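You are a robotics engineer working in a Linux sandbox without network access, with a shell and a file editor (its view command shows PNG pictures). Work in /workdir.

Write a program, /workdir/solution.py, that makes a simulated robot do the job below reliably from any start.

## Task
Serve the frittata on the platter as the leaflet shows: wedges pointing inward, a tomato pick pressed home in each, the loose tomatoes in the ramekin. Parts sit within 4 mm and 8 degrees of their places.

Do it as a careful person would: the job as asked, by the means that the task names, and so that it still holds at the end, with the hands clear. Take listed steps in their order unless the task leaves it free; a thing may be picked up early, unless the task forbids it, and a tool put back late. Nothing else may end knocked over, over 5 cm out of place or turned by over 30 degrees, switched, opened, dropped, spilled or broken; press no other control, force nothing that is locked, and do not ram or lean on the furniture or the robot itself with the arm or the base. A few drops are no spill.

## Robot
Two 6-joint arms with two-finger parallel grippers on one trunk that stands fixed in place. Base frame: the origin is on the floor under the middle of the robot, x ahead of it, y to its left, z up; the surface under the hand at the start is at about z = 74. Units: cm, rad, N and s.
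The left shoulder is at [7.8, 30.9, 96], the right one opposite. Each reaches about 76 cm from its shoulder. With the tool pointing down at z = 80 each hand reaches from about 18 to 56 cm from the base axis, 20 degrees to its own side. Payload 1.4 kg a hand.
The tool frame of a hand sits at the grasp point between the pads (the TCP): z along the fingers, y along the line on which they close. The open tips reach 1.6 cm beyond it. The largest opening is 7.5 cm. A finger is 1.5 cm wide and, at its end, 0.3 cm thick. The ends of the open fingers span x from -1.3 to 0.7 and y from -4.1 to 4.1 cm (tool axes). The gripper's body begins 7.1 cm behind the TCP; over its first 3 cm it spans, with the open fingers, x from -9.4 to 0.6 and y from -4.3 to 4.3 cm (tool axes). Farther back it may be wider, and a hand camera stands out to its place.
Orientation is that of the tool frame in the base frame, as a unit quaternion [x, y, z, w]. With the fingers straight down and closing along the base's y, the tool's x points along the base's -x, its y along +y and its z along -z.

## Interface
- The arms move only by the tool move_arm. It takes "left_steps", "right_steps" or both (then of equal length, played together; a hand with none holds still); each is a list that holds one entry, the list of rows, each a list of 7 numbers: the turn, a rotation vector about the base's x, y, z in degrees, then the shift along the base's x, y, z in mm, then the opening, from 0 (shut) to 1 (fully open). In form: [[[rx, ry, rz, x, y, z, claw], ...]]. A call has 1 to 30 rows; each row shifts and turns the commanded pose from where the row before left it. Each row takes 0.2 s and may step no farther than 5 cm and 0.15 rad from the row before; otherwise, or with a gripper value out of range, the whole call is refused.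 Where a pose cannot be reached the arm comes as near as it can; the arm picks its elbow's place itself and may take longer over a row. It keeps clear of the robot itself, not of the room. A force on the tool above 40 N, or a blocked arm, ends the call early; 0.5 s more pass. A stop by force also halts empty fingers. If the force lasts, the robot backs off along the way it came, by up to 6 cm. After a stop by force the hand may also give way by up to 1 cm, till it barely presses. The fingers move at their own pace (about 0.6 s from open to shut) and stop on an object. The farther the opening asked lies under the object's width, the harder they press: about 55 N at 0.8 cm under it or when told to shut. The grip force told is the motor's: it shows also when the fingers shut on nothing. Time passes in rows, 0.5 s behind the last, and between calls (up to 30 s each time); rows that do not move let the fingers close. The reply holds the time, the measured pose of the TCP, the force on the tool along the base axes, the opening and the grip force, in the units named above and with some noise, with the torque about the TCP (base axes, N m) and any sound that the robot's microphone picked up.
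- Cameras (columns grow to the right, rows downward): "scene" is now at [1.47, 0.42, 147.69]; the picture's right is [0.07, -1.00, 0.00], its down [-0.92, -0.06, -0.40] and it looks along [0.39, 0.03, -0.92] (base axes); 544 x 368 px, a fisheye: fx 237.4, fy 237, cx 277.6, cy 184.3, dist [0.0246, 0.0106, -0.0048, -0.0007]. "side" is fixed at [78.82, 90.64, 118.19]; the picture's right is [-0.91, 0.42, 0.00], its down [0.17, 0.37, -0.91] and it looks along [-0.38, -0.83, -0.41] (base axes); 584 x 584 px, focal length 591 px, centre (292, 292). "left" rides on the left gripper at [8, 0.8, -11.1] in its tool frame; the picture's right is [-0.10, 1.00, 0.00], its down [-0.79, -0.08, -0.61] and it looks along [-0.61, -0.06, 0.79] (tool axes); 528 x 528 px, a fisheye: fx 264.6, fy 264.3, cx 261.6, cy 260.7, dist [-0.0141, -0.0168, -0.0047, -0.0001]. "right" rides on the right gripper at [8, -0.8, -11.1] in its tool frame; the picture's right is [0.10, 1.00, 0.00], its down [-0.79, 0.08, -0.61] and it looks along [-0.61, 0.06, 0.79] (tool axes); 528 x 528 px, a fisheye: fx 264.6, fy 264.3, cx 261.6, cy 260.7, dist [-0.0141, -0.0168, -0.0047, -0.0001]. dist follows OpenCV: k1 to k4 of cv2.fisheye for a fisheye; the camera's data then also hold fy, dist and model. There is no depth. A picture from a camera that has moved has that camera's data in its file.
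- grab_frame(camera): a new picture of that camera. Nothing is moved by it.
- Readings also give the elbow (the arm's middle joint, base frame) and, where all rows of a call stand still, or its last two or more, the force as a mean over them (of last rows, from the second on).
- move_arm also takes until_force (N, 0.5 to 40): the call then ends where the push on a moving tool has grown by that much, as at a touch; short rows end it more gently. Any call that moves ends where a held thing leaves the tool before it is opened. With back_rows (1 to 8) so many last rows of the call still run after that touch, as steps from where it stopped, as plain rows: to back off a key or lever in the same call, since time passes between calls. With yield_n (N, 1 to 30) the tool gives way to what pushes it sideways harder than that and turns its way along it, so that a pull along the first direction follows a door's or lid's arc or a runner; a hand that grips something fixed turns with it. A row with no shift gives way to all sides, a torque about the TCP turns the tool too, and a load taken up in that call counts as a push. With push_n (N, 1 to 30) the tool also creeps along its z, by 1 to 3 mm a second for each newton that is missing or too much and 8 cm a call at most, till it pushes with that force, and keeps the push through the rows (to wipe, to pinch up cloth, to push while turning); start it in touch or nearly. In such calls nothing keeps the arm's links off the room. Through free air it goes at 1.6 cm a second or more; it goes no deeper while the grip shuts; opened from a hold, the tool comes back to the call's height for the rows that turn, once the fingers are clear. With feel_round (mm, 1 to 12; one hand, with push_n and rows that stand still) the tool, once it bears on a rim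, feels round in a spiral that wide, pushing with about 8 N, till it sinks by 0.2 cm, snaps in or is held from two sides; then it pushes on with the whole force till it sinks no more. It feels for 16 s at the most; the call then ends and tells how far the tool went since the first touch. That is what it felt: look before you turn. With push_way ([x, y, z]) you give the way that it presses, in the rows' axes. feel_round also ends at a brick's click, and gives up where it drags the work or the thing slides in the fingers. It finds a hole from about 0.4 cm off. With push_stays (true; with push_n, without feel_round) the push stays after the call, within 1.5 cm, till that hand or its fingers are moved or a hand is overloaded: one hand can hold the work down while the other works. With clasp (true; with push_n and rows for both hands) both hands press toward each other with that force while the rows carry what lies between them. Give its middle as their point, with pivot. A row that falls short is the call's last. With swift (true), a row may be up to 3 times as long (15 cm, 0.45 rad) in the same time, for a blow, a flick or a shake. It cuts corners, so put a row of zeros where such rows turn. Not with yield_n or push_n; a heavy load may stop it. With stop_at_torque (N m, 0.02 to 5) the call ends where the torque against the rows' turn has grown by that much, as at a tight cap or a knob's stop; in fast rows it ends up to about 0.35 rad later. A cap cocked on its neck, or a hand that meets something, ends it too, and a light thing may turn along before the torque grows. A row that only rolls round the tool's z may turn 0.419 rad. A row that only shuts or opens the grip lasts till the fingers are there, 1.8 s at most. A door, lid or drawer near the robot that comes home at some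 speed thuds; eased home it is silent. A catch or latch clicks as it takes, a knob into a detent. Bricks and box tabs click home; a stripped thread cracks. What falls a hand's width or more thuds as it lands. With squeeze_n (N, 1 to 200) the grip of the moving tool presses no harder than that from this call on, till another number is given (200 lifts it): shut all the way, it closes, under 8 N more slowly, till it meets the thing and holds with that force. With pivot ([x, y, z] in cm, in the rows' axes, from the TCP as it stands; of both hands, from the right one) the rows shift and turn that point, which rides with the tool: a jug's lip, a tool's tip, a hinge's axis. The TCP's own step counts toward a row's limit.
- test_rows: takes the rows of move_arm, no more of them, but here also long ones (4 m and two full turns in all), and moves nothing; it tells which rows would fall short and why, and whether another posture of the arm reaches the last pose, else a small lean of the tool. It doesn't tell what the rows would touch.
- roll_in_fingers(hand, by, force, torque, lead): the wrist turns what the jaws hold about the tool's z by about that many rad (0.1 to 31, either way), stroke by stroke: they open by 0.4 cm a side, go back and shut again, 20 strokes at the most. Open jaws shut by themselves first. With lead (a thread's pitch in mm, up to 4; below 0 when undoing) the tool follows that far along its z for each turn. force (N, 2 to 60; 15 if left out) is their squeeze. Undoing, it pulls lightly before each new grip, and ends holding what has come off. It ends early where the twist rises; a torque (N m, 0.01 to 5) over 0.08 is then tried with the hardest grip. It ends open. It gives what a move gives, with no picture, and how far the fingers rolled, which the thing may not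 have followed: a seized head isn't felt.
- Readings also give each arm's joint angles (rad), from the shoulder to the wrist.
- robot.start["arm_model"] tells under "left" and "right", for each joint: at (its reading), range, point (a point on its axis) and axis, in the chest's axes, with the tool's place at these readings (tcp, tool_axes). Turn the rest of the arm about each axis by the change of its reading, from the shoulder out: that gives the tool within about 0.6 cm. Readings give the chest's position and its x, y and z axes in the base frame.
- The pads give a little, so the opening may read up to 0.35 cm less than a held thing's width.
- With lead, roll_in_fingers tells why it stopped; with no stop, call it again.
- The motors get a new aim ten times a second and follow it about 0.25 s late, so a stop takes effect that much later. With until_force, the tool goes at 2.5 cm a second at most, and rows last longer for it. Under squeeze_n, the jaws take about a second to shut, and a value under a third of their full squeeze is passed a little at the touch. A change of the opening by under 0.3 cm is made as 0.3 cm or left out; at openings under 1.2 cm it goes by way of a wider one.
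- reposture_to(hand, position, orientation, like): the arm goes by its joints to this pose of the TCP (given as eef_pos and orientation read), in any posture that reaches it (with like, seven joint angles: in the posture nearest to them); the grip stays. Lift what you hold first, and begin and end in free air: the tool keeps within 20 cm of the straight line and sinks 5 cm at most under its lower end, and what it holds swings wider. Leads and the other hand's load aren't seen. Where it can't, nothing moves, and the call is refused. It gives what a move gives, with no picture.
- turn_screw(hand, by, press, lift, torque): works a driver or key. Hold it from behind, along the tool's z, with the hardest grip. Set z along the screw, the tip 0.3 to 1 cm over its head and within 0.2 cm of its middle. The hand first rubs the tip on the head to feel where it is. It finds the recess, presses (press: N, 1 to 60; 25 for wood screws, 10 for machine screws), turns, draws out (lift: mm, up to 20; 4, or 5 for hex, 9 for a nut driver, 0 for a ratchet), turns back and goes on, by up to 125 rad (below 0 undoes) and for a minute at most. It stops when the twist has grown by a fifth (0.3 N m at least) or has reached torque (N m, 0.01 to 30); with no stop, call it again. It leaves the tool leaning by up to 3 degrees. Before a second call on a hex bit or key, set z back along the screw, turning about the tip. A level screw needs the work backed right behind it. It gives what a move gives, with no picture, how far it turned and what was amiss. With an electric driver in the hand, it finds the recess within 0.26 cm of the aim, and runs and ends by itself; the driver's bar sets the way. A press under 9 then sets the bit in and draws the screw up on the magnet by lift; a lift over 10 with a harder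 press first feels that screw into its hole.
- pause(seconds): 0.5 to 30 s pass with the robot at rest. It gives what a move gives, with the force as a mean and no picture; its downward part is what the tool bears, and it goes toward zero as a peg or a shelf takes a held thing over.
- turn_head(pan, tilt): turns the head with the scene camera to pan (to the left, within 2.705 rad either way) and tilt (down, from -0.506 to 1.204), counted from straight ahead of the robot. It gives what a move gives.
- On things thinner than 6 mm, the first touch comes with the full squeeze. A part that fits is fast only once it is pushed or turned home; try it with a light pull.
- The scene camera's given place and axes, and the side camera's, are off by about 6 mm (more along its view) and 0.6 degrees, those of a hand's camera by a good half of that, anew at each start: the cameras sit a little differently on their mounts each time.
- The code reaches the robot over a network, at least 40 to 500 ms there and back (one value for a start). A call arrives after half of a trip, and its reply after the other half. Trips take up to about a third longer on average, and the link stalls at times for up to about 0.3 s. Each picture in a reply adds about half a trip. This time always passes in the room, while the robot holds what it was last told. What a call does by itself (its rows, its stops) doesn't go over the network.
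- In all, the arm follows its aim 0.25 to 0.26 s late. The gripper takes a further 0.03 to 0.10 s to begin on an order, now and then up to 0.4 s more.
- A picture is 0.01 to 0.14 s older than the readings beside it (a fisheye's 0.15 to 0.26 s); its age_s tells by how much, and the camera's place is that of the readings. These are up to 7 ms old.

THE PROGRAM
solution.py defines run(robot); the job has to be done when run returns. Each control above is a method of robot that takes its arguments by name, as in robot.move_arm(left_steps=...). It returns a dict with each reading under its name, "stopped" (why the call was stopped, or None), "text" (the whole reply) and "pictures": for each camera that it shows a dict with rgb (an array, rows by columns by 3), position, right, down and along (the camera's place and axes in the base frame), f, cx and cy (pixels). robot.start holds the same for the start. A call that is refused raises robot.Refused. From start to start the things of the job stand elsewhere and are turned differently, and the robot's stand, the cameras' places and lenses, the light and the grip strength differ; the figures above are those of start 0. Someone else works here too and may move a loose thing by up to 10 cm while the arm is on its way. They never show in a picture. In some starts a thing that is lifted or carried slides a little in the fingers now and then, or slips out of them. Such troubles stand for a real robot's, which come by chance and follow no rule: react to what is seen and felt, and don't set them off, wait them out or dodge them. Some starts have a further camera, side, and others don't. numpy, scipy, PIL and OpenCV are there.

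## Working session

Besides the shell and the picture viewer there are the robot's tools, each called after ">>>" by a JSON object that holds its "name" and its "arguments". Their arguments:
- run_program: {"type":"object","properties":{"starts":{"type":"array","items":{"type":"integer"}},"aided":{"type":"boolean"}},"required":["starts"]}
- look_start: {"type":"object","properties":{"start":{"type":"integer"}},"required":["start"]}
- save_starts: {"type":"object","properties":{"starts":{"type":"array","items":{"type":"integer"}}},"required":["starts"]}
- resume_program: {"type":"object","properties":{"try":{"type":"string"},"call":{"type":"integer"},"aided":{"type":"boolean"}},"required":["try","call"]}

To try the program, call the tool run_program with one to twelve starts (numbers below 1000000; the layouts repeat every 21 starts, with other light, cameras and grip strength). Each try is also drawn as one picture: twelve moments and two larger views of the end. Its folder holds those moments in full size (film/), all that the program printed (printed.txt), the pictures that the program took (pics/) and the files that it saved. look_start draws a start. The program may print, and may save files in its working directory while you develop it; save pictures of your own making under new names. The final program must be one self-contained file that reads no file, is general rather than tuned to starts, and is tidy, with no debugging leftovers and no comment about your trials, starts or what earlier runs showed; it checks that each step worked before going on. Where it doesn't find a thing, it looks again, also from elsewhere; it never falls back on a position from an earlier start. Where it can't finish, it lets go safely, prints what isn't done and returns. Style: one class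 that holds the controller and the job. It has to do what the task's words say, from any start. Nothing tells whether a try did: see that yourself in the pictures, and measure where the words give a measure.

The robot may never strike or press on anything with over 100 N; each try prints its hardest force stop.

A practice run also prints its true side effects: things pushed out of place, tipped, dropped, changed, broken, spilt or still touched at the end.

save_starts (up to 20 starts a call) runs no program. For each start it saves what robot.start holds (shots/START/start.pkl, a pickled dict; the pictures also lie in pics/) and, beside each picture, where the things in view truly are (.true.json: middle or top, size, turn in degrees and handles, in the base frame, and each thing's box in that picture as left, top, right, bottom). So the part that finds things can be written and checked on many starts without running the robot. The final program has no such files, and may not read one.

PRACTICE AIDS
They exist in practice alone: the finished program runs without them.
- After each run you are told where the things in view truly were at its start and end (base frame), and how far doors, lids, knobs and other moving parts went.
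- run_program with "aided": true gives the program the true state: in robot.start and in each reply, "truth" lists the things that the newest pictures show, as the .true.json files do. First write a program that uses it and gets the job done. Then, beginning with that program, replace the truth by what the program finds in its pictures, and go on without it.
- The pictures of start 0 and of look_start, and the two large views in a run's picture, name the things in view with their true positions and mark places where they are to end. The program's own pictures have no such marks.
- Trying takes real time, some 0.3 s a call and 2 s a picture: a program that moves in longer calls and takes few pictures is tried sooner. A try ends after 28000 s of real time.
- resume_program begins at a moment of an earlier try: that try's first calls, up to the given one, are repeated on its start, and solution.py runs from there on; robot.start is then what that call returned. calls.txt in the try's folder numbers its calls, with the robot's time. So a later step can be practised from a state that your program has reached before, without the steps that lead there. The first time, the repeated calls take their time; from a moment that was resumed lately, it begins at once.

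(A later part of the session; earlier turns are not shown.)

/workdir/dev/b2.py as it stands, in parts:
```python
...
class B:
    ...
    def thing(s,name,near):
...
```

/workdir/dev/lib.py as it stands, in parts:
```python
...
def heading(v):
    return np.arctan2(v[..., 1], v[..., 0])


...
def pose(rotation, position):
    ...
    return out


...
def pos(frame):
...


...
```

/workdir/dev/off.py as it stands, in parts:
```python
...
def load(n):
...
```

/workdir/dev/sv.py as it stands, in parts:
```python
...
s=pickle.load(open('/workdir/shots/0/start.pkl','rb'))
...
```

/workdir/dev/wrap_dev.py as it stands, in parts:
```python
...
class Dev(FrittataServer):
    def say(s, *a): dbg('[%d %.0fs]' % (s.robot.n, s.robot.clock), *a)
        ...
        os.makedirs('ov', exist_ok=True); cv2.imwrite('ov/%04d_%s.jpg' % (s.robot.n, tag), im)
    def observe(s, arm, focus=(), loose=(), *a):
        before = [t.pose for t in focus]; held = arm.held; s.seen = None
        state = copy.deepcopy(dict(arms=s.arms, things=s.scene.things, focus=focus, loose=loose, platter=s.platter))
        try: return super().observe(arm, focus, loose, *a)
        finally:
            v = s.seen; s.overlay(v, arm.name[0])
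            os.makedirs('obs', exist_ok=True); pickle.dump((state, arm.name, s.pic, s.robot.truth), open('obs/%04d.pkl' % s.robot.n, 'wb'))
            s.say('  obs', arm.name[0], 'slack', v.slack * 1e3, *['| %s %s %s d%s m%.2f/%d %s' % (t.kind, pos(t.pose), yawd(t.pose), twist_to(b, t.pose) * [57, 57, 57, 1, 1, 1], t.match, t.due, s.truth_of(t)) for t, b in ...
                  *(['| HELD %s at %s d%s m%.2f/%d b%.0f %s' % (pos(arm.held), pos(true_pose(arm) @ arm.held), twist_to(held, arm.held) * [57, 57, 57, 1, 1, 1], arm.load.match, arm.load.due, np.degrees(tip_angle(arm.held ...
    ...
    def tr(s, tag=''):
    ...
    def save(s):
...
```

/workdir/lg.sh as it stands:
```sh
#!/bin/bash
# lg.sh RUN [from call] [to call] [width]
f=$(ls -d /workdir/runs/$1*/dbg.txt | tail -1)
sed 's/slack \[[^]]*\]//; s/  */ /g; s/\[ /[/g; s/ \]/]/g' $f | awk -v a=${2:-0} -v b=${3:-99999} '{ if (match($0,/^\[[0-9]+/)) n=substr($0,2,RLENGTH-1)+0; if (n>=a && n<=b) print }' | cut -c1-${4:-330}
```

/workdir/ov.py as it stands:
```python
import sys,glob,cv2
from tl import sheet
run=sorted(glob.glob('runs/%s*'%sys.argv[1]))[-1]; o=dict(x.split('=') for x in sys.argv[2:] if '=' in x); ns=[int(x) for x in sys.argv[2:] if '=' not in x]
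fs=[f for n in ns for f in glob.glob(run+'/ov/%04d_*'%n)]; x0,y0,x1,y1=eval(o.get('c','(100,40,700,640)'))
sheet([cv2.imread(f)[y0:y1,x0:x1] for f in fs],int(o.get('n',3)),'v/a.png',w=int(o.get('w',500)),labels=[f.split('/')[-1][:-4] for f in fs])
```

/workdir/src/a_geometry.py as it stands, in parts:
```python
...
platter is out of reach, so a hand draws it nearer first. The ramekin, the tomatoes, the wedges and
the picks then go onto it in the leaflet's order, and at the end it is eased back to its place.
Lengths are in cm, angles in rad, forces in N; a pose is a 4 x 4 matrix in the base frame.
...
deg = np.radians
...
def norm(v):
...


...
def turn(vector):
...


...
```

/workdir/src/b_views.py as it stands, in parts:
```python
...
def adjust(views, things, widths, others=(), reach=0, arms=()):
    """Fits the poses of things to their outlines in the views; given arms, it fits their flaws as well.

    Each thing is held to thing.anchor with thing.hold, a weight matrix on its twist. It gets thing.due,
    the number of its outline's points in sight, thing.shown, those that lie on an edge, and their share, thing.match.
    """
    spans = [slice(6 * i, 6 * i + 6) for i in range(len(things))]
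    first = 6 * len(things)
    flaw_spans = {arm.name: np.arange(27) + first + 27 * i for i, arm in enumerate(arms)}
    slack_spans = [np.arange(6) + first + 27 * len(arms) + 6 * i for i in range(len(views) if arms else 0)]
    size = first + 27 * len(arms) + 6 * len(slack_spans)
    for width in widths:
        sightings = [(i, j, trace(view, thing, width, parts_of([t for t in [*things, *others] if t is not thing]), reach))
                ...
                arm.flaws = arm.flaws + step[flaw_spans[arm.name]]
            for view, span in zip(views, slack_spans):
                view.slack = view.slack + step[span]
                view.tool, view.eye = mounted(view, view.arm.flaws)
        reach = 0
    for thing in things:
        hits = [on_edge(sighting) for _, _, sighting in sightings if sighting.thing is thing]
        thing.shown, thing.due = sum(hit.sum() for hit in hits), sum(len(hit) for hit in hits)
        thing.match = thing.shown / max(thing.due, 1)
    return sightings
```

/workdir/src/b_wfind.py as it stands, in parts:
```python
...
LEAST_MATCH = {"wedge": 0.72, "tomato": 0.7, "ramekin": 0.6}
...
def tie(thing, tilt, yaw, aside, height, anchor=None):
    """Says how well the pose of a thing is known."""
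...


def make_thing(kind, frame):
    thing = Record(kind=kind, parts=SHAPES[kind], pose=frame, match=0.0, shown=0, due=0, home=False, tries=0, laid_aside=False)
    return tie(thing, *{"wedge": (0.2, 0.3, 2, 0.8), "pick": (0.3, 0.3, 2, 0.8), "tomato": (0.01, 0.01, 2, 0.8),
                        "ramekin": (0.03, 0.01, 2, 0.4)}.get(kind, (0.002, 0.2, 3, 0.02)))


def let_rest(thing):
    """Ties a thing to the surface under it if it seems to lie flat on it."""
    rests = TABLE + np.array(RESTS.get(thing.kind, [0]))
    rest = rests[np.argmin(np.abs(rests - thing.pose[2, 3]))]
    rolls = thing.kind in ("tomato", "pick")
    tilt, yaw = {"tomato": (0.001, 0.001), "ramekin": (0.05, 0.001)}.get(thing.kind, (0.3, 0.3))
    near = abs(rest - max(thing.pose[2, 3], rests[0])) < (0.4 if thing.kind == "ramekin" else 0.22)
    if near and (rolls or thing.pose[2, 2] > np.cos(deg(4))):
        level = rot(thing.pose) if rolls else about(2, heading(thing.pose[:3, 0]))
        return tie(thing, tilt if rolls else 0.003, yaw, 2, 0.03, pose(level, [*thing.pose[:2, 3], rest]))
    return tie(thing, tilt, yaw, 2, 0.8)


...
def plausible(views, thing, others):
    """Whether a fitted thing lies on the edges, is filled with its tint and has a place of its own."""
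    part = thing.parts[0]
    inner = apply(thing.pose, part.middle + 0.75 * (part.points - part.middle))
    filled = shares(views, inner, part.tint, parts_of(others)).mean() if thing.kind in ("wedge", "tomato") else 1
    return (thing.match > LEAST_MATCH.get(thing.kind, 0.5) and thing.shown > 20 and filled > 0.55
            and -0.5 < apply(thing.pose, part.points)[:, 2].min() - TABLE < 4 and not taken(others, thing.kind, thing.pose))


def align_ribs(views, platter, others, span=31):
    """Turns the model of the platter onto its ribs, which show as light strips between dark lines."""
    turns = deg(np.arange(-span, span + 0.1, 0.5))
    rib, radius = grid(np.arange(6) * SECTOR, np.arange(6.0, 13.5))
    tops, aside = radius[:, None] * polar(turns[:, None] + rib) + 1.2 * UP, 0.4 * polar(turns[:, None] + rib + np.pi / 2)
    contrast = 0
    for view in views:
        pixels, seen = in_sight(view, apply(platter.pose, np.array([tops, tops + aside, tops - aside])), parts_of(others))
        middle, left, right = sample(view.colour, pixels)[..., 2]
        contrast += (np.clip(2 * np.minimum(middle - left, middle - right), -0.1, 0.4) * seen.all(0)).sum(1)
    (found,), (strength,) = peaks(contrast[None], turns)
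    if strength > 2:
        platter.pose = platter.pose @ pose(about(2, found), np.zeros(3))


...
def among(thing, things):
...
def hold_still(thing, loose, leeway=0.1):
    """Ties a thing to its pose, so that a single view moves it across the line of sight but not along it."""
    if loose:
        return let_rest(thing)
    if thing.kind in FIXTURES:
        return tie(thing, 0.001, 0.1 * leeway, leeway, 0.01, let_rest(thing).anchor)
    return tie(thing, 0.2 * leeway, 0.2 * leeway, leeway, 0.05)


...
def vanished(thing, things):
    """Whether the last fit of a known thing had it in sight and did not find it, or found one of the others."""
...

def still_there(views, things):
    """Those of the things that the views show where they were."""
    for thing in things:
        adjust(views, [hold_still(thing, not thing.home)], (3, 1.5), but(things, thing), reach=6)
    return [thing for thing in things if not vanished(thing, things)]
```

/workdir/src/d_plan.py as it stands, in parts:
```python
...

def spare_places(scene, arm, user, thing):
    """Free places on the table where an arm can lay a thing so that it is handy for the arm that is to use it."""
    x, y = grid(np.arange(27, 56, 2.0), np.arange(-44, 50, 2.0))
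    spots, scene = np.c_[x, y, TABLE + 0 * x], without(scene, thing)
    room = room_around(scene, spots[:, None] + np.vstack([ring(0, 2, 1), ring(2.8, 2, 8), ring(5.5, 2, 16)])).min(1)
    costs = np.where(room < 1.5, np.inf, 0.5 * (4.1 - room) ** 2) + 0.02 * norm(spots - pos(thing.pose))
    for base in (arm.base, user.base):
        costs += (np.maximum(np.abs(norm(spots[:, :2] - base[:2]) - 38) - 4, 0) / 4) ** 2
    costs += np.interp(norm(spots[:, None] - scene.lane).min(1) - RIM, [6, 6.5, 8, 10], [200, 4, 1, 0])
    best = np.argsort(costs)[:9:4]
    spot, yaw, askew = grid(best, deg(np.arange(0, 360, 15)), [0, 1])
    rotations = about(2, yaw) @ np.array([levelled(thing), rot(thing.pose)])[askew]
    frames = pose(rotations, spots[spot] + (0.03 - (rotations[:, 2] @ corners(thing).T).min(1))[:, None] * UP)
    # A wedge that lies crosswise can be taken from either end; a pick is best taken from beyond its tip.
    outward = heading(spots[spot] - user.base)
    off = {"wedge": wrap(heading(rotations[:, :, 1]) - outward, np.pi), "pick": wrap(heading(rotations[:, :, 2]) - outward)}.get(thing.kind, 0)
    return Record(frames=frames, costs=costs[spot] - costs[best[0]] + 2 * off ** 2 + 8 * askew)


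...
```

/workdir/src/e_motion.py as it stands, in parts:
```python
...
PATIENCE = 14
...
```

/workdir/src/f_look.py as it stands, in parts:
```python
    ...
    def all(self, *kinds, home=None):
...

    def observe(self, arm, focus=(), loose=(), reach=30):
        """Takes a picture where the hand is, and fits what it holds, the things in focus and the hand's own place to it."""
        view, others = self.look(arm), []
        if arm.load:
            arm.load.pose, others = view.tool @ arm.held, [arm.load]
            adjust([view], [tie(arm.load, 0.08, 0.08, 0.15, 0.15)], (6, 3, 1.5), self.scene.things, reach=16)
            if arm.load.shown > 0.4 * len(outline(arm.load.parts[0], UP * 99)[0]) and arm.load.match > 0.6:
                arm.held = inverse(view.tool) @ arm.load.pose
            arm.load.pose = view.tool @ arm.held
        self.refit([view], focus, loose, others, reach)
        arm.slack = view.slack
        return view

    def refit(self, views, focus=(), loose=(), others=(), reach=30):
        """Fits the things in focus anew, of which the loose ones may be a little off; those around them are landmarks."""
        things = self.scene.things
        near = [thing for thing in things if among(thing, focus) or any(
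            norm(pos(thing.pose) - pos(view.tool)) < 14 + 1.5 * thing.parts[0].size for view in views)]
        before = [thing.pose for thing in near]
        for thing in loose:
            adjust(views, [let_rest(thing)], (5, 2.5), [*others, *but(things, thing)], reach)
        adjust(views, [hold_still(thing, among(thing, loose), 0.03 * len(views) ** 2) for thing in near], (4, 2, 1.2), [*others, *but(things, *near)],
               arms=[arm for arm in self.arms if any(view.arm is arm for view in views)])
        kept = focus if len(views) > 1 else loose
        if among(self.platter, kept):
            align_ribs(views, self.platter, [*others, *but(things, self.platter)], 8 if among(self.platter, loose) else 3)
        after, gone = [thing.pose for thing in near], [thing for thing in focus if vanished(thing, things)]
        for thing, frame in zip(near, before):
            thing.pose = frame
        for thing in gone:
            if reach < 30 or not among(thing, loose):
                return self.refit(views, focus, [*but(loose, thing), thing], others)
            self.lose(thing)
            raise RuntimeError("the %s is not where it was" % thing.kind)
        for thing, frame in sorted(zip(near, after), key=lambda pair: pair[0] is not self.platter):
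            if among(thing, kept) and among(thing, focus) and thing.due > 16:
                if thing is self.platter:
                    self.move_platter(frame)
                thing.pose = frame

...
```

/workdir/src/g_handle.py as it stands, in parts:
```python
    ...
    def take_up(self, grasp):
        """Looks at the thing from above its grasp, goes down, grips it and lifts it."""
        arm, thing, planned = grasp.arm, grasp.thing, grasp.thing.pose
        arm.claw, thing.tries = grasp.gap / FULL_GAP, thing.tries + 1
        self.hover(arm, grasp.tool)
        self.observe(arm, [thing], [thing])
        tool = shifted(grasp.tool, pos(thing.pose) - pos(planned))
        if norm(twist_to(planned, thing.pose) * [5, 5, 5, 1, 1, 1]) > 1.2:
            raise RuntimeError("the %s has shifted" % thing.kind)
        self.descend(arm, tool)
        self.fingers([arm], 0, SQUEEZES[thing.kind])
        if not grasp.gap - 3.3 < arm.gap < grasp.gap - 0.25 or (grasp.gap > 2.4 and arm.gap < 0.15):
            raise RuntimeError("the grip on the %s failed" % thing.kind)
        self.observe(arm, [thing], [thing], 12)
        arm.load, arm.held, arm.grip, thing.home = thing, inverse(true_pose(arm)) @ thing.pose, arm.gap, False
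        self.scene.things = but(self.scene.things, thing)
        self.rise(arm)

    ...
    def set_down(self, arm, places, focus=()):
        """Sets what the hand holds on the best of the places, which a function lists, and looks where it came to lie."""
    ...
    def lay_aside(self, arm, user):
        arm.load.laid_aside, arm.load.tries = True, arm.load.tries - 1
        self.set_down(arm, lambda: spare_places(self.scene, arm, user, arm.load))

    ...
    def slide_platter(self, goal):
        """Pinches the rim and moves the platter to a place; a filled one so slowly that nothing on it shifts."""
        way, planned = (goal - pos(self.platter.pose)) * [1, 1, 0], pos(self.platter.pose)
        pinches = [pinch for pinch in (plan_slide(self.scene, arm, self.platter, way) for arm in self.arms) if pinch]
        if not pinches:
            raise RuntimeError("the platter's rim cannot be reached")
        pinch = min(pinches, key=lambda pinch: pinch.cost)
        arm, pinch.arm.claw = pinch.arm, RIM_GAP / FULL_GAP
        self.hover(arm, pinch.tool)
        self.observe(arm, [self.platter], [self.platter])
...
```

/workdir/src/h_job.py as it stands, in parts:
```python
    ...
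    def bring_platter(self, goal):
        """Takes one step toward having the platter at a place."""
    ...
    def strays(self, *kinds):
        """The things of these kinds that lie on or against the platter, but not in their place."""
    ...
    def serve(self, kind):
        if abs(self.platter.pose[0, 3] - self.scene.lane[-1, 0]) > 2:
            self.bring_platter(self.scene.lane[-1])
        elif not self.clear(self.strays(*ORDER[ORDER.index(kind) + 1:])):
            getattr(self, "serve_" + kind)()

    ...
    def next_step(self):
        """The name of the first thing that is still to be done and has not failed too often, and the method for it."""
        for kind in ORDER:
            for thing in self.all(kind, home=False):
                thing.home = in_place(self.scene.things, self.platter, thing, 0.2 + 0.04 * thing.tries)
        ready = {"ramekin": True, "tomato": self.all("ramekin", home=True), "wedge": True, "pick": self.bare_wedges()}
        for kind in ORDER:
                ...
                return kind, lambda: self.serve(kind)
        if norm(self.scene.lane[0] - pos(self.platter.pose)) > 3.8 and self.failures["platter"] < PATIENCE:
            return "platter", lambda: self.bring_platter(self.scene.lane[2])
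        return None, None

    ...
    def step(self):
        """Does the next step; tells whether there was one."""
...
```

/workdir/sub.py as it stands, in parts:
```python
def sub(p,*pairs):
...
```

```bash
cd /workdir; ./lg.sh 031_start8 197 345 330 | grep -v "SET_DOWN\|PARK\|STEP\|RECOVER" | cut -c1-300 | awk 'NR<75'; ls runs/031_start8
```

```text
[197 501s] INSPECT wedge d [0.65 0.08 -0.02 -0.11 -0.07 -0.03] m0.96/200 local [0.32 -0.05 -0.] 0 platter [41.08 1.23 74.] -10.4 elev [76, 62]
[198 501s] TR [41.2, 0.9, 74.8] -93.0 [(5, 0.1, -1.3, -7)]
[198 501s] TAKE left wedge [48.21 -4.89 76.09] gap 5.9 cost 2.0 ybt [-40. -0. 38.] at [0.84 0. 0.3]
[200 509s] obs l | wedge [48.28 -4.92 76.09] -39.5 d[-0.01 -0.01 0.57 0.07 -0.03 -0.] m0.90/78 true [48.2, -5.2, 76.1] -40.0/0
[202 515s] settle l 2 [-0.07 -0.07 -0.13]
[205 523s] settle l 3 [-0.07 0.07 -0.14]
[207 526s] fingers 0.0 [(3.84, 4.3)]
[208 526s] obs l | wedge [48.74 -4.8 76.1] -36.1 d[-0.01 -0.02 3.39 0.46 0.12 0.01] m0.50/34 true [48.2, -5.2, 76.1] -40.0/0
[209 529s] release [48. -4.65 76.09] -40.4 gap 5.6 cost 0.1
[211 532s] obs l | platter [41.08 1.23 74.] -10.4 d[0. 0. 0. 0. 0. 0.] m0.85/41 true [41.2, 0.9, 74.8] -93.0/0 | HELD [0.85 0.5 0.86] at [48.19 -4.47 77.2] d[0. 0. 0. 0. 0. 0.] m0.70/40 b38 true [47.7, -4.8, 77.2] -44.0/1
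[213 538s] settle l 2 [0.11 -0.14 0.2]
[214 541s] settle l 0 [-0.11 0.02 -0.13]
[215 542s] fingers 5.6 [(5.6, 0.1)]
[220 554s] INSPECT wedge d [0.04 -0.21 -3.93 -0.59 -0.27 -0.01] m0.85/200 local [-0.14 -0.52 0.02] -4 platter [41.02 1.26 73.99] -10.3 elev [76, 63]
[221 554s] TR [41.2, 0.9, 74.8] -93.0 [(5, -0.5, -1.7, -11)]
[221 554s] TAKE left wedge [47.51 -4.92 76.12] gap 5.9 cost 3.5 ybt [-44. -0. 38.] at [0.84 0. 0.3]
[223 562s] obs l | wedge [47.47 -4.85 76.1] -43.9 d[-0. -0.01 0.32 -0.04 0.07 -0.02] m0.84/73 true [47.5, -5.2, 76.1] -44.0/0
[224 565s] settle l 1 [-0.11 0.04 -0.15]
[225 568s] settle l 1 [0.02 -0.07 0.12]
[227 571s] fingers 0.0 [(3.76, 2.8)]
[228 571s] obs l | wedge [47.47 -4.85 76.1] -43.9 d[0. 0. 0. 0. 0. 0.] m0.35/20 true [47.5, -5.1, 76.1] -44.0/0
[228 571s] PRINT trying again: the wedge is not where it was
[229 573s] fingers 5.2 [(5.16, 0.1)]
[230 576s] SEEK
[237 597s] TAKE left wedge [49.45 30.52 76.55] gap 5.9 cost 0.5 ybt [9. 0. 38.] at [0.84 0. 0.3]
[239 605s] obs l | wedge [49.35 30.51 76.53] 8.6 d[-0.03 0.15 -0.3 -0.09 -0.01 -0.01] m0.98/100 true [49.3, 30.2, 76.5] 9.0/0
[240 608s] settle l 1 [-0.06 -0. -0.06]
[242 613s] settle l 2 [-0.07 0.08 -0.01]
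[244 617s] fingers 0.0 [(3.8, 2.5)]
[245 617s] obs l | wedge [49.36 30.47 76.5] 8.7 d[-0.01 0.03 0.03 0.01 -0.04 -0.03] m0.85/61 true [49.3, 30.2, 76.5] 9.0/0
[246 620s] release [47.95 -4.61 76.09] -40.3 gap 5.6 cost 0.5
[249 630s] obs l | platter [41.02 1.26 73.99] -10.3 d[0. 0. 0. 0. 0. 0.] m0.85/46 true [41.2, 0.9, 74.8] -93.0/0 | HELD [1.1 0.31 0.7] at [48.32 -4.77 79.94] d[4.54 -2.12 2.91 0.1 0.2 0.05] m0.68/63 b37 true [48.3, -5.4, 80.0] -40.0/0
[249 630s] release [47.95 -4.61 76.09] -40.3 gap 5.6 cost 0.1
[251 633s] obs l | platter [41.02 1.26 73.99] -10.3 d[0. 0. 0. 0. 0. 0.] m0.86/44 true [41.2, 0.9, 74.8] -93.0/0 | HELD [1.03 0.3 0.68] at [48.62 -5.25 78.52] d[3.04 -1.47 1.3 -0.07 -0.01 -0.02] m0.69/61 b35 true [48.6, -5.8, 78.7] -36.0/0
 TEXT 253 stopped in row 6 (left hand): the held thing left the tool; the commanded pose is now the measured one
[253 638s] PRINT trying again: stopped in row 6 (left hand): the held thing left the tool; the commanded pose is now the measured one
[254 640s] fingers 5.0 [(5.0, 0.1)]
[254 640s] SEEK
[261 660s] TAKE left wedge [64.26 26.07 76.48] gap 5.9 cost 0.7 ybt [-44. -0. 38.] at [0.84 -0. 0.3]
[263 669s] obs l | wedge [64.19 26.11 76.51] -44.2 d[0.05 -0.03 0.29 -0.06 0.04 0.04] m0.96/100 true [64.1, 25.8, 76.5] -44.0/0
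[264 672s] settle l 1 [-0.05 0.03 -0.14]
[267 680s] settle l 3 [-0.07 0.02 -0.18]
[269 684s] fingers 0.0 [(3.76, 2.7)]
[270 684s] obs l | wedge [64.32 26.16 76.52] -43.8 d[-0.05 -0.06 0.4 0.13 0.05 0.01] m1.00/64 true [64.2, 25.9, 76.5] -43.0/0
[271 687s] release [47.95 -4.61 76.09] -40.3 gap 5.6 cost 0.5
 TEXT 273 stopped in row 16 (left hand): the held thing left the tool; the commanded pose is now the measured one
[273 696s] PRINT trying again: stopped in row 16 (left hand): the held thing left the tool; the commanded pose is now the measured one
[274 697s] fingers 3.1 [(3.12, 0.0)]
[274 697s] SEEK
[282 721s] TAKE left wedge [48.24 38.39 76.52] gap 5.9 cost 0.5 ybt [9. 0. 38.] at [0.84 0. 0.3]
[284 729s] obs l | wedge [48.13 38.44 76.54] 8.6 d[-0.23 0.03 -0.76 -0.12 0.05 0.01] m1.00/100 true [48.0, 38.1, 76.5] 9.0/0
[285 732s] settle l 1 [0.06 -0.03 -0.02]
[286 735s] settle l 1 [0.06 -0.03 -0.08]
[288 738s] fingers 0.0 [(3.64, 5.6)]
[289 738s] obs l | wedge [48.13 38.57 76.5] 9.4 d[-0. 0.01 0.71 0.01 0.13 -0.03] m0.93/61 true [48.0, 38.2, 76.5] 10.0/0
[290 741s] release [47.95 -4.61 76.09] -40.3 gap 5.4 cost 0.6
[293 751s] obs l | platter [41.02 1.26 73.99] -10.3 d[0. 0. 0. 0. 0. 0.] m0.65/46 true [41.2, 0.9, 74.8] -93.0/0 | HELD [0.94 0.1 0.82] at [49.46 -4.88 81.22] d[0. 0. 0. 0. 0. 0.] m0.42/60 b38 true [49.5, -5.4, 81.3] -38.0/2
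[293 751s] release [47.95 -4.61 76.09] -40.3 gap 5.4 cost 0.1
[295 754s] obs l | platter [41.02 1.26 73.99] -10.3 d[0. 0. 0. 0. 0. 0.] m0.70/44 true [41.2, 0.9, 74.8] -93.0/0 | HELD [0.94 0.1 0.82] at [50.53 -6.68 80.62] d[0. 0. 0. 0. 0. 0.] m0.28/57 b38 true [50.6, -7.1, 81.8] -40.0/24
[297 760s] settle l 2 [-1.05 -0.18 -0.79]
[301 771s] settle l 3 [-1.21 -0.02 -1.29]
[302 772s] fingers 5.4 [(5.32, 0.0)]
[308 788s] INSPECT wedge d [4.16 5.84 -3.79 -0.7 0.76 -0.11] m0.51/198 local [-0.14 1.06 1.08] -3 platter [40.94 1.15 73.99] -10.3 elev [59, 69]
[309 788s] TR [41.1, 0.9, 74.8] -93.0 [(5, -0.5, -3.0, -14), (5, -0.5, -0.0, -1)]
[309 788s] TAKE left wedge [48.45 -3.81 77.17] gap 5.9 cost 2.0 ybt [-43. 0. 33.] at [0.77 0. -0.1]
[311 795s] obs l | wedge [48.45 -3.81 77.17] -43.1 d[0. 0. 0. 0. 0. 0.] m0.40/98 true [48.3, -3.8, 76.2] -34.0/90
[311 795s] PRINT trying again: the wedge is not where it was
[311 795s] SEEK
[319 818s] TAKE left wedge [57.02 -2.95 76.37] gap 5.5 cost 2.0 ybt [-22. -4. 35.] at [0.11 -0. -0.1]
[322 832s] obs l | wedge [56.77 -2.98 76.35] -10.0 d[0.93 1.41 0.53 -0.26 -0.03 -0.02] m0.95/99 true [56.8, -3.3, 76.5] -10.0/16
[323 835s] settle l 1 [0.04 -0.01 0.03]
[325 841s] settle l 2 [0.06 -0.02 0.08]
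[327 844s] fingers 0.0 [(3.4, 2.3)]
[328 844s] obs l | wedge [56.77 -3.06 76.32] -10.7 d[2.09 0.38 -1.31 0.01 -0.07 -0.03] m0.97/68 true [56.8, -3.5, 76.5] -10.0/16
calls.txt
ck
dbg.txt
field444.npy
field48.npy
film
film.png
follow.pkl
obs
ov
pics
printed.txt
solution.py
```

```bash
cd /workdir/dev; ls ../runs/031_start8/ck; python - <<'E'
from off import *
for n in (228,237,245,253,261,273):
    try: _,d=pickle.load(open(f'/workdir/runs/031_start8/ck/{n:04d}.pkl','rb'))
    except Exception as e: continue
    print(n,[ (pos(t.pose).round(1).tolist(), round(np.degrees(heading(t.pose[:3,0]))), round(t.match,2), t.due) for t in d['scene'].things if t.kind=='wedge'], len(d['lost']))
E
cd ..; python ov.py 031_start8 208 228 249 251 n=2 w=600
```

```text
0048.pkl
0066.pkl
0082.pkl
0101.pkl
0124.pkl
0140.pkl
0158.pkl
0172.pkl
0198.pkl
0221.pkl
0228.pkl
0253.pkl
0273.pkl
0309.pkl
0311.pkl
0330.pkl
0356.pkl
0373.pkl
0374.pkl
0444.pkl
0459.pkl
0461.pkl
0486.pkl
0498.pkl
0510.pkl
0525.pkl
0533.pkl
0552.pkl
228 [([62.1, 45.7, 75.8], -172, np.float64(0.92), 845), ([48.2, 38.4, 76.5], 9, np.float64(0.6), 35), ([66.4, 37.2, 76.5], -153, np.float64(0.84), 764), ([64.3, 26.1, 76.5], -44, np.float64(0.9), 1134), ([49.4, 30.5, 76.5], 9, np.float64(0.86), 44)] 1
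253 [([62.1, 45.7, 75.8], -172, np.float64(0.83), 52), ([48.2, 38.4, 76.5], 9, np.float64(0.73), 66), ([66.4, 37.2, 76.5], -153, np.float64(0.85), 26), ([64.3, 26.1, 76.5], -44, np.float64(0.9), 20), ([45.7, 57.9, 76.3], 98, np.float64(0.87), 100)] 1
273 [([62.1, 45.7, 75.8], -172, 0.0, 0), ([48.2, 38.4, 76.5], 9, 0.0, 0), ([66.4, 37.2, 76.5], -153, np.float64(0.94), 100), ([45.7, 57.9, 76.3], 98, np.float64(0.87), 100), ([69.2, 63.5, 76.1], -91, np.float64(0.9), 100)] 1
```

View /workdir/v/a.png

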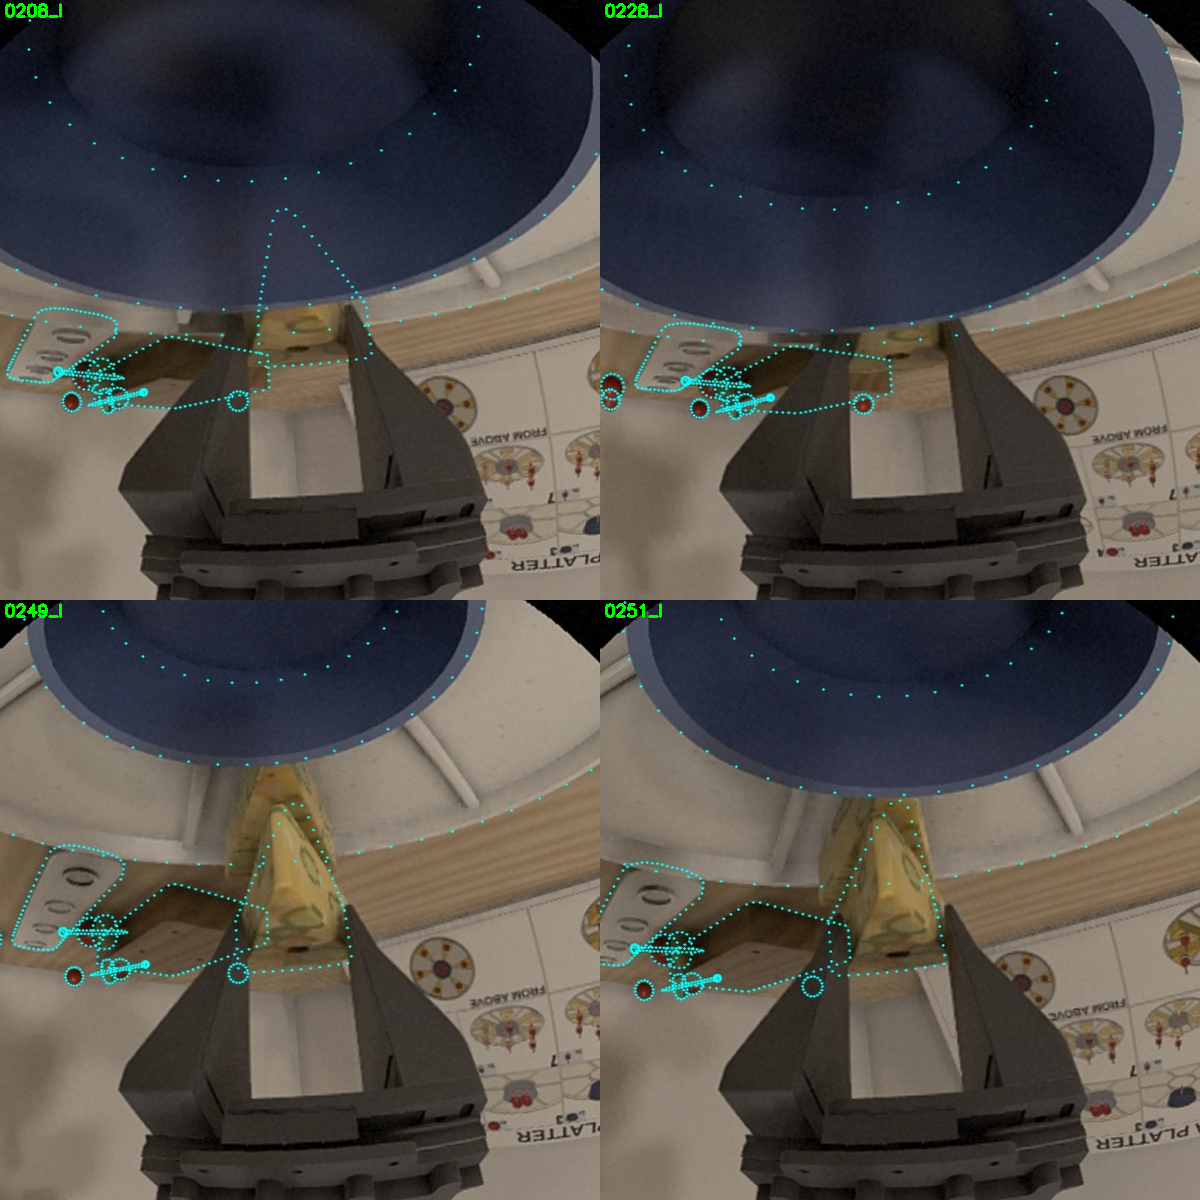

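```bash
cd /workdir; ./lg.sh 031_start18 0 400 250 | head -40; cat dev/g4.py
```

```text
[0 0s] SURVEY
[48 119s] found {'platter': 1, 'board': 1, 'holder': 1, 'tray': 1, 'ramekin': 1, 'tomato': 4, 'wedge': 6, 'pick': 6} [56.67 1.3 74.] -0.4 [41.5 1.3 74.]
[48 119s] STEP 0
[48 119s] TAKE right tomato [34.66 -14.05 75.2] gap 3.9 cost 1.5 ybt [90. 0. 23.] at [0. -0. -0.]
[50 155s] obs r | tomato [34.68 -14.06 75.19] 0.0 d[-0. -0. 0. 0.02 -0.01 -0.01] m1.00/36 true [34.7, -14.5, 75.2] 100.0/0
[51 158s] settle r 1 [-0.07 -0.03 -0.06]
[52 161s] settle r 1 [-0.06 -0.05 -0.05]
[54 163s] fingers 0.0 [(2.2, 6.0)]
[55 163s] obs r | tomato [34.66 -14. 75.19] 0.0 d[-0. 0. 0. -0.02 0.06 -0.01] m1.00/24 true [34.7, -14.5, 75.2] 100.0/1
[56 166s] LAY_ASIDE
[56 166s] SET_DOWN
[56 166s] release [29. -40. 75.16] -165.0 gap 4.0 cost 1.4
[59 180s] obs r | HELD [0.27 0.13 0.97] at [28.81 -39.98 79.64] d[-0. 0. 0. 0.02 -0.03 0.] m1.00/23 b23 true [29.1, -40.3, 79.5] -65.0/1
[59 180s] release [29. -40. 75.16] -165.3 gap 4.0 cost 0.0
[62 188s] settle r 2 [-0.11 0.03 -0.09]
[64 193s] settle r 1 [0.02 -0.03 -0.15]
[65 194s] fingers 4.0 [(4.0, 0.0)]
[67 197s] obs r | tomato [28.85 -39.98 75.19] -166.7 d[0. 0. -0. -0.13 -0.01 0.] m1.00/36 true [29.1, -40.2, 75.2] -67.0/2
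[67 197s] STEP 1
[67 197s] TAKE right pick [35.8 -0.71 75.19] gap 4.0 cost 6.0 ybt [156. 8. 15.] at [-0.22 -0.1 -0.07]
[70 212s] obs r | pick [35.74 -0.69 75.19] 40.9 d[-3.33 1.28 -0.63 -0.06 0.02 0.] m0.95/56 true [35.7, -1.2, 75.2] 166.0/105
[71 215s] settle r 1 [-0.04 0.01 -0.11]
[73 220s] settle r 2 [-0.03 0. -0.09]
[75 223s] fingers 0.0 [(2.28, 3.7)]
[76 223s] obs r | pick [35.66 -0.64 75.18] 55.6 d[4.05 5.72 -0.71 -0.08 0.04 -0.01] m0.96/48 true [35.8, -1.2, 75.2] 169.0/105
[77 226s] line lack [-0.1 0.09 0.13] [3.8, 3.2, -0.2]
[77 226s] LAY_ASIDE
[77 226s] SET_DOWN
[77 226s] PRINT trying again: the pick cannot be set down as it is held
[77 226s] STEP 2
[77 226s] RECOVER
[77 226s] LAY_ASIDE
[77 226s] SET_DOWN
[77 226s] PRINT trying again: the pick cannot be set down as it is held
[77 226s] STEP 3
[77 226s] RECOVER
[77 226s] LAY_ASIDE
[77 226s] SET_DOWN
[77 226s] PRINT trying again: the pick cannot be set down as it is held
from off import *
from g1 import ybt
def world(n):
    arms,views,things,T=pickle.load(open(f'/workdir/dev/w{n}.pkl','rb')); H=np.load(f'/workdir/dev/h{n}.npy')[-len(MAP):]; H[:10]=H[10]
    for t in things: t.home=False; t.parts=SHAPES[t.kind]
    for a in arms: a.slack=np.zeros(6); a.load=None
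    pl=things[0]; pl.pose=pose(np.eye(3),pos(pl.pose))
    sc=Record(field=distance_field(H),things=things,lane=None); sc.lane=np.linspace(pos(pl.pose),workplace(sc,arms,pl),12); return arms,sc
if __name__=='__main__':
  for n in map(int,sys.argv[1:]):
    arms,scene=world(n); L,R=arms; pl=scene.things[0]; t0=time.time(); out=[]
    for t in scene.things:
        if t.kind in FIXTURES: continue
        arm=L if t.kind=='wedge' else R
        places={'wedge':Record(frames=slots(pl)[2:3],costs=[0]),'ramekin':ramekin_places(pl)}.get(t.kind)
        p=None if on_its_side(t) else plan_grasp(scene,arm,t,places); s='%s%.1f'%(t.kind[0],p.cost) if p else t.kind[0]+'-'
        if not p or p.cost>5:
            p=plan_grasp(scene,arm,t,spare_places(scene,arm,arm,t)); s+='/S%.1f'%p.cost if p else '/S-'
            if not p and t.kind=='wedge':
                p=plan_shove(scene,arm,t); s+='/P%.1f'%p.cost if p else '/P-'
            if not p or p.cost>8: s+='(%.0f,%.0f)'%tuple(pos(t.pose)[:2])
        out.append(s)
    print(n,' '.join(out),flush=True)
```

```bash
cd /workdir; cp -r src src_bak4; python - <<'E'
from sub import sub
sub('src/b_wfind.py',
'''    tilt, yaw = {"tomato": (0.001, 0.001), "ramekin": (0.05, 0.001)}.get(thing.kind, (0.3, 0.3))''',
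'''    tilt, yaw = {"tomato": (0.001, 0.001), "ramekin": (0.05, 0.001), "platter": (0.05, 0.001)}.get(thing.kind, (0.3, 0.3))''',
'''match=0.0, shown=0, due=0, home=False''','''match=0.0, shown=0, due=0, sides=0, home=False''',
'''thing.shown > 20 and filled > 0.55''','''thing.sides > 1 and filled > 0.55''',
'''def align_ribs(views, platter, others, span=31):
    """Turns the model of the platter onto its ribs, which show as light strips between dark lines."""
    turns = deg(np.arange(-span, span + 0.1, 0.5))''',
'''def align_ribs(views, platter, others):
    """Turns the model of the platter onto its ribs, which show as light strips between dark lines. Faint ones tell only of a large turn."""
    turns = deg(np.arange(-31, 31.1, 0.5))''',
'''    if strength > 2:''','''    if strength > 3 or (strength > 1 and abs(found) > deg(4.5)):''',
'''        return tie(thing, 0.001, 0.1 * leeway, leeway, 0.01, let_rest(thing).anchor)''',
'''        return tie(thing, 0.001, 0.001, leeway, 0.01, let_rest(thing).anchor)''',
'''def still_there(views, things):''','''def clearly_seen(thing):
    return thing.shown > 14 and thing.match > 0.8 * LEAST_MATCH.get(thing.kind, 0.6)


def still_there(views, things):''')
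sub('src/b_views.py',
'''    the number of its outline's points in sight, thing.shown, those that lie on an edge, and their share, thing.match.''',
'''    the number of its outline's points in sight, thing.shown, those that lie on an edge, their share, thing.match,
    and thing.sides, the number of views that bear it out.''',
'''        thing.match = thing.shown / max(thing.due, 1)''',
'''        thing.match, thing.sides = thing.shown / max(thing.due, 1), sum(hit.sum() > 9 and hit.mean() > 0.5 for hit in hits)''')
sub('src/f_look.py',
'''    def observe(self, arm, focus=(), loose=(), reach=30):''','''    def observe(self, arm, focus=(), loose=(), reach=30, felt=False):''',
'''        self.refit([view], focus, loose, others, reach)''','''        self.refit([view], focus, loose, others, reach, felt)''',
'''    def refit(self, views, focus=(), loose=(), others=(), reach=30):
        """Fits the things in focus anew, of which the loose ones may be a little off; those around them are landmarks."""''',
'''    def refit(self, views, focus=(), loose=(), others=(), reach=30, felt=False):
        """Fits the things in focus anew, of which the loose ones may be a little off; those around them are landmarks.

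        A thing in focus that is not found counts as lost, unless the fingers have just felt it.
        """''',
''', 8 if among(self.platter, loose) else 3)''',''')''',
'''[thing for thing in focus if vanished(thing, things)]''','''[thing for thing in focus if vanished(thing, things) and not felt]''',
'''and among(thing, focus) and thing.due > 16:''','''and among(thing, focus) and clearly_seen(thing):''')
sub('src/g_handle.py',
'''        self.observe(arm, [thing], [thing], 12)
        arm.load, arm.held, arm.grip''','''        self.observe(arm, [thing], [thing], 12, felt=True)
        arm.load, arm.held, arm.grip''',
'''        self.set_down(arm, lambda: spare_places(self.scene, arm, user, arm.load))''','''        self.set_down(arm, lambda: spare_places(self.scene, arm, user, arm.load, 30))''',
'''"""Pinches the rim and moves the platter to a place; a filled one so slowly that nothing on it shifts."""''','''"""Pinches the rim and draws the platter to a place."""''')
sub('src/d_plan.py',
'''def spare_places(scene, arm, user, thing):''','''def spare_places(scene, arm, user, thing, count=3):''',
'''    best = np.argsort(costs)[:9:4]''','''    best = np.argsort(costs)[:4 * count:4]''')
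sub('src/h_job.py',
'''        if norm(self.scene.lane[0] - pos(self.platter.pose)) > 3.8 and self.failures["platter"] < PATIENCE:
            return "platter", lambda: self.bring_platter(self.scene.lane[2])
''','',
'''        if abs(self.platter.pose[0, 3] - self.scene.lane[-1, 0]) > 2:''','''        if not -6 < self.platter.pose[0, 3] - self.scene.lane[-1, 0] < 2.5:''')
sub('src/a_geometry.py','''the picks then go onto it in the leaflet's order, and at the end it is eased back to its place.''','''the picks then go onto it in the leaflet's order.''')
sub('dev/wrap_dev.py','''loose=(), *a):
        before''','''loose=(), *a, **k):
        before''','''super().observe(arm, focus, loose, *a)''','''super().observe(arm, focus, loose, *a, **k)''')
E
cat > dev/s10.py <<'E'
s.failures['tomato']=PATIENCE
for i in range(30):
    s.next_step()
    if len(s.all('wedge',home=True))>=2: s.failures['wedge']=PATIENCE
    s.save(); s.say('STEP',i)
    if not s.step() or s.failures['pick']+s.failures['recovery']>1 or 3<s.failures['wedge']<PATIENCE or sum(map(pierced,s.scene.things))>1: break
    if s.strays('wedge') or s.all('wedge',home=True): s.tr()
E
./rs.sh 031_start18 48 200 5 /workdir/dev/s10.py; cat dev/sv.py | head -30
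```

```text
{"resume":"/workdir/runs/031_start18/ck/0048.pkl","steps":200,"fails":5,"script":"/workdir/dev/s10.py"}
2130 solution.py
import sys,pickle; sys.path.insert(0,'/workdir/src')
from a_geometry import *
np.set_printoptions(precision=2,suppress=True,linewidth=200)
s=pickle.load(open('/workdir/shots/0/start.pkl','rb'))
rng=np.random.default_rng(0)
def seat(h):
    p=s['pictures'][h]; return inverse(pose(Rotation.from_quat(s[h+'_orientation']).as_matrix(),s[h+'_eef_pos']))@pose(Rotation.from_matrix(np.array([p['right'],p['down'],p['along']]).T).as_matrix(),p['position'])
def vis(X,P):
    c=apply(inverse(X),P); r=norm(c[:,:2]); t=np.arctan2(r,c[:,2]); uv=c[:,:2]*(t/r)[:,None]*264
    return (norm(uv)<262)&~((uv[:,1]>-25)&(abs(uv[:,0]-0)<170))&(uv[:,1]<120),uv
for h,sg in (('right',-1),('left',1)):
    arm=read_arm(s,h); S=seat(h)
    def cam(q,x,way): 
        return tool_pose(arm,q+joint_flaws(x,joint_loads(arm,q),way))@S@pose(turn(x[18:21]),x[21:24])
    gx,gy=grid(np.arange(24,79,4.),np.arange(-58,12,4.) if sg<0 else np.arange(-12,62,4.)); G=np.c_[gx,gy,np.full(len(gx),75.)]
    LM=np.c_[rng.uniform(32,68,8),sg*rng.uniform(8,42,8),np.full(8,75.)]; PL=ring(14.7,75.5,8)+[56.5,-2,0]
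    C=[]
    while len(C)<700:
        p=np.array([rng.integers(26,68),sg*rng.integers(-8,50),rng.integers(85,104)],float); az=heading(p-arm.base)
        a=np.round((np.degrees(az)+rng.uniform(-105,105))/5)*5; b=rng.integers(-8,9)*5; t=rng.integers(-5,10)*5
        T=pose(tool_rotation(*deg([a,b,t])),p); q=joint_angles(arm,T)
        if joint_room(arm,q)<.12: continue
        H=hand_points(T,7.5); L,r=link_spheres(arm,q); P=np.vstack([H,L]); R=np.r_[HAND[:,3],r]
        if (P[:,2]-R).min()<85 or (P[:,1]-R).min()<-40.5 or (P[:,0]+R).max()>68 or (sg*P[:,1]-R).min()<-12: continue
        if ((P[:,0]-R<21)&(P[:,2]-R<92)).any(): continue
        X=T@S; ok,_=vis(X,G); d=G-pos(X); cover=ok*(25/norm(d))**2*(-unit(d)[:,2])
        way=rng.choice([-1,1],6); okp,_=vis(X,PL)
        if okp.sum()<4 and rng.random()<.7: continue
        def f(z):
            Y=cam(q,z[:24],way); pts=np.vstack([LM+z[24:48].reshape(8,3),PL+[z[48],z[49],0]]); return vis(Y,pts)[1]
```

>>> {"name": "resume_program", "arguments": {"try": "031_start18", "call": 48, "aided": true}}

```text
start 18: the program ran to its end; ended at 764 s after 269 calls; force stops 0; side effects: none; picture: runs/032_start18/film.png
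truly, at the start (base frame, cm): serving platter middle [56.5, 1.0, 74.8], turned -90.0 degrees; salad ramekin middle [68.8, -23.0, 75.7], turned -91.0 degrees; salad tomato middle [36.9, -35.8, 75.2], turned -111.0 degrees; salad tomato middle [29.2, -19.8, 75.2], turned 104.0 degrees; salad tomato middle [76.4, -23.9, 75.2], turned 176.0 degrees; salad tomato middle [34.7, -14.5, 75.2], turned 100.0 degrees; frittata wedge middle [44.9, 40.5, 76.5], turned -99.0 degrees; frittata wedge middle [34.8, 18.4, 75.3], turned 12.0 degrees; frittata wedge middle [42.5, 28.7, 76.5], turned -41.0 degrees; frittata wedge middle [60.4, 45.8, 75.3], turned -153.0 degrees; frittata wedge middle [54.9, 30.9, 76.5], turned 91.0 degrees; frittata wedge middle [60.4, 22.0, 76.5], turned 180.0 degrees; tomato pick middle [55.1, -38.1, 75.2], turned -97.0 degrees; tomato pick middle [64.7, -35.3, 75.2], turned -121.0 degrees; tomato pick middle [48.2, -43.4, 75.2], turned 14.0 degrees; tomato pick middle [35.7, -1.2, 75.2], turned 166.0 degrees
truly, at the end (base frame, cm): serving platter middle [42.4, 0.8, 74.8], turned -91.0 degrees; salad ramekin middle [42.4, 0.8, 76.5], turned -89.0 degrees; salad tomato middle [36.9, -35.8, 75.2], turned -111.0 degrees; salad tomato middle [29.2, -19.8, 75.2], turned 104.0 degrees; salad tomato middle [76.4, -23.9, 75.2], turned 176.0 degrees; salad tomato middle [29.2, -40.2, 75.2], turned -66.0 degrees; frittata wedge middle [44.9, 40.5, 76.5], turned -99.0 degrees; frittata wedge middle [49.4, -4.0, 76.1], turned -34.0 degrees; frittata wedge middle [41.4, -8.4, 76.1], turned -92.0 degrees; frittata wedge middle [60.4, 45.8, 75.3], turned -153.0 degrees; frittata wedge middle [54.9, 30.9, 76.5], turned 91.0 degrees; frittata wedge middle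 [60.4, 22.0, 76.5], turned -180.0 degrees; tomato pick middle [50.6, -4.8, 79.1], turned 166.0 degrees; tomato pick middle [41.4, -9.8, 79.1], turned 153.0 degrees; tomato pick middle [48.2, -43.4, 75.2], turned 14.0 degrees; tomato pick middle [26.8, 23.4, 75.2], turned 22.0 degrees
trying again: a pose was out of reach
trying again: the hand is not on the rim
calls 317 [1, 0, 0] 2 real 537
```

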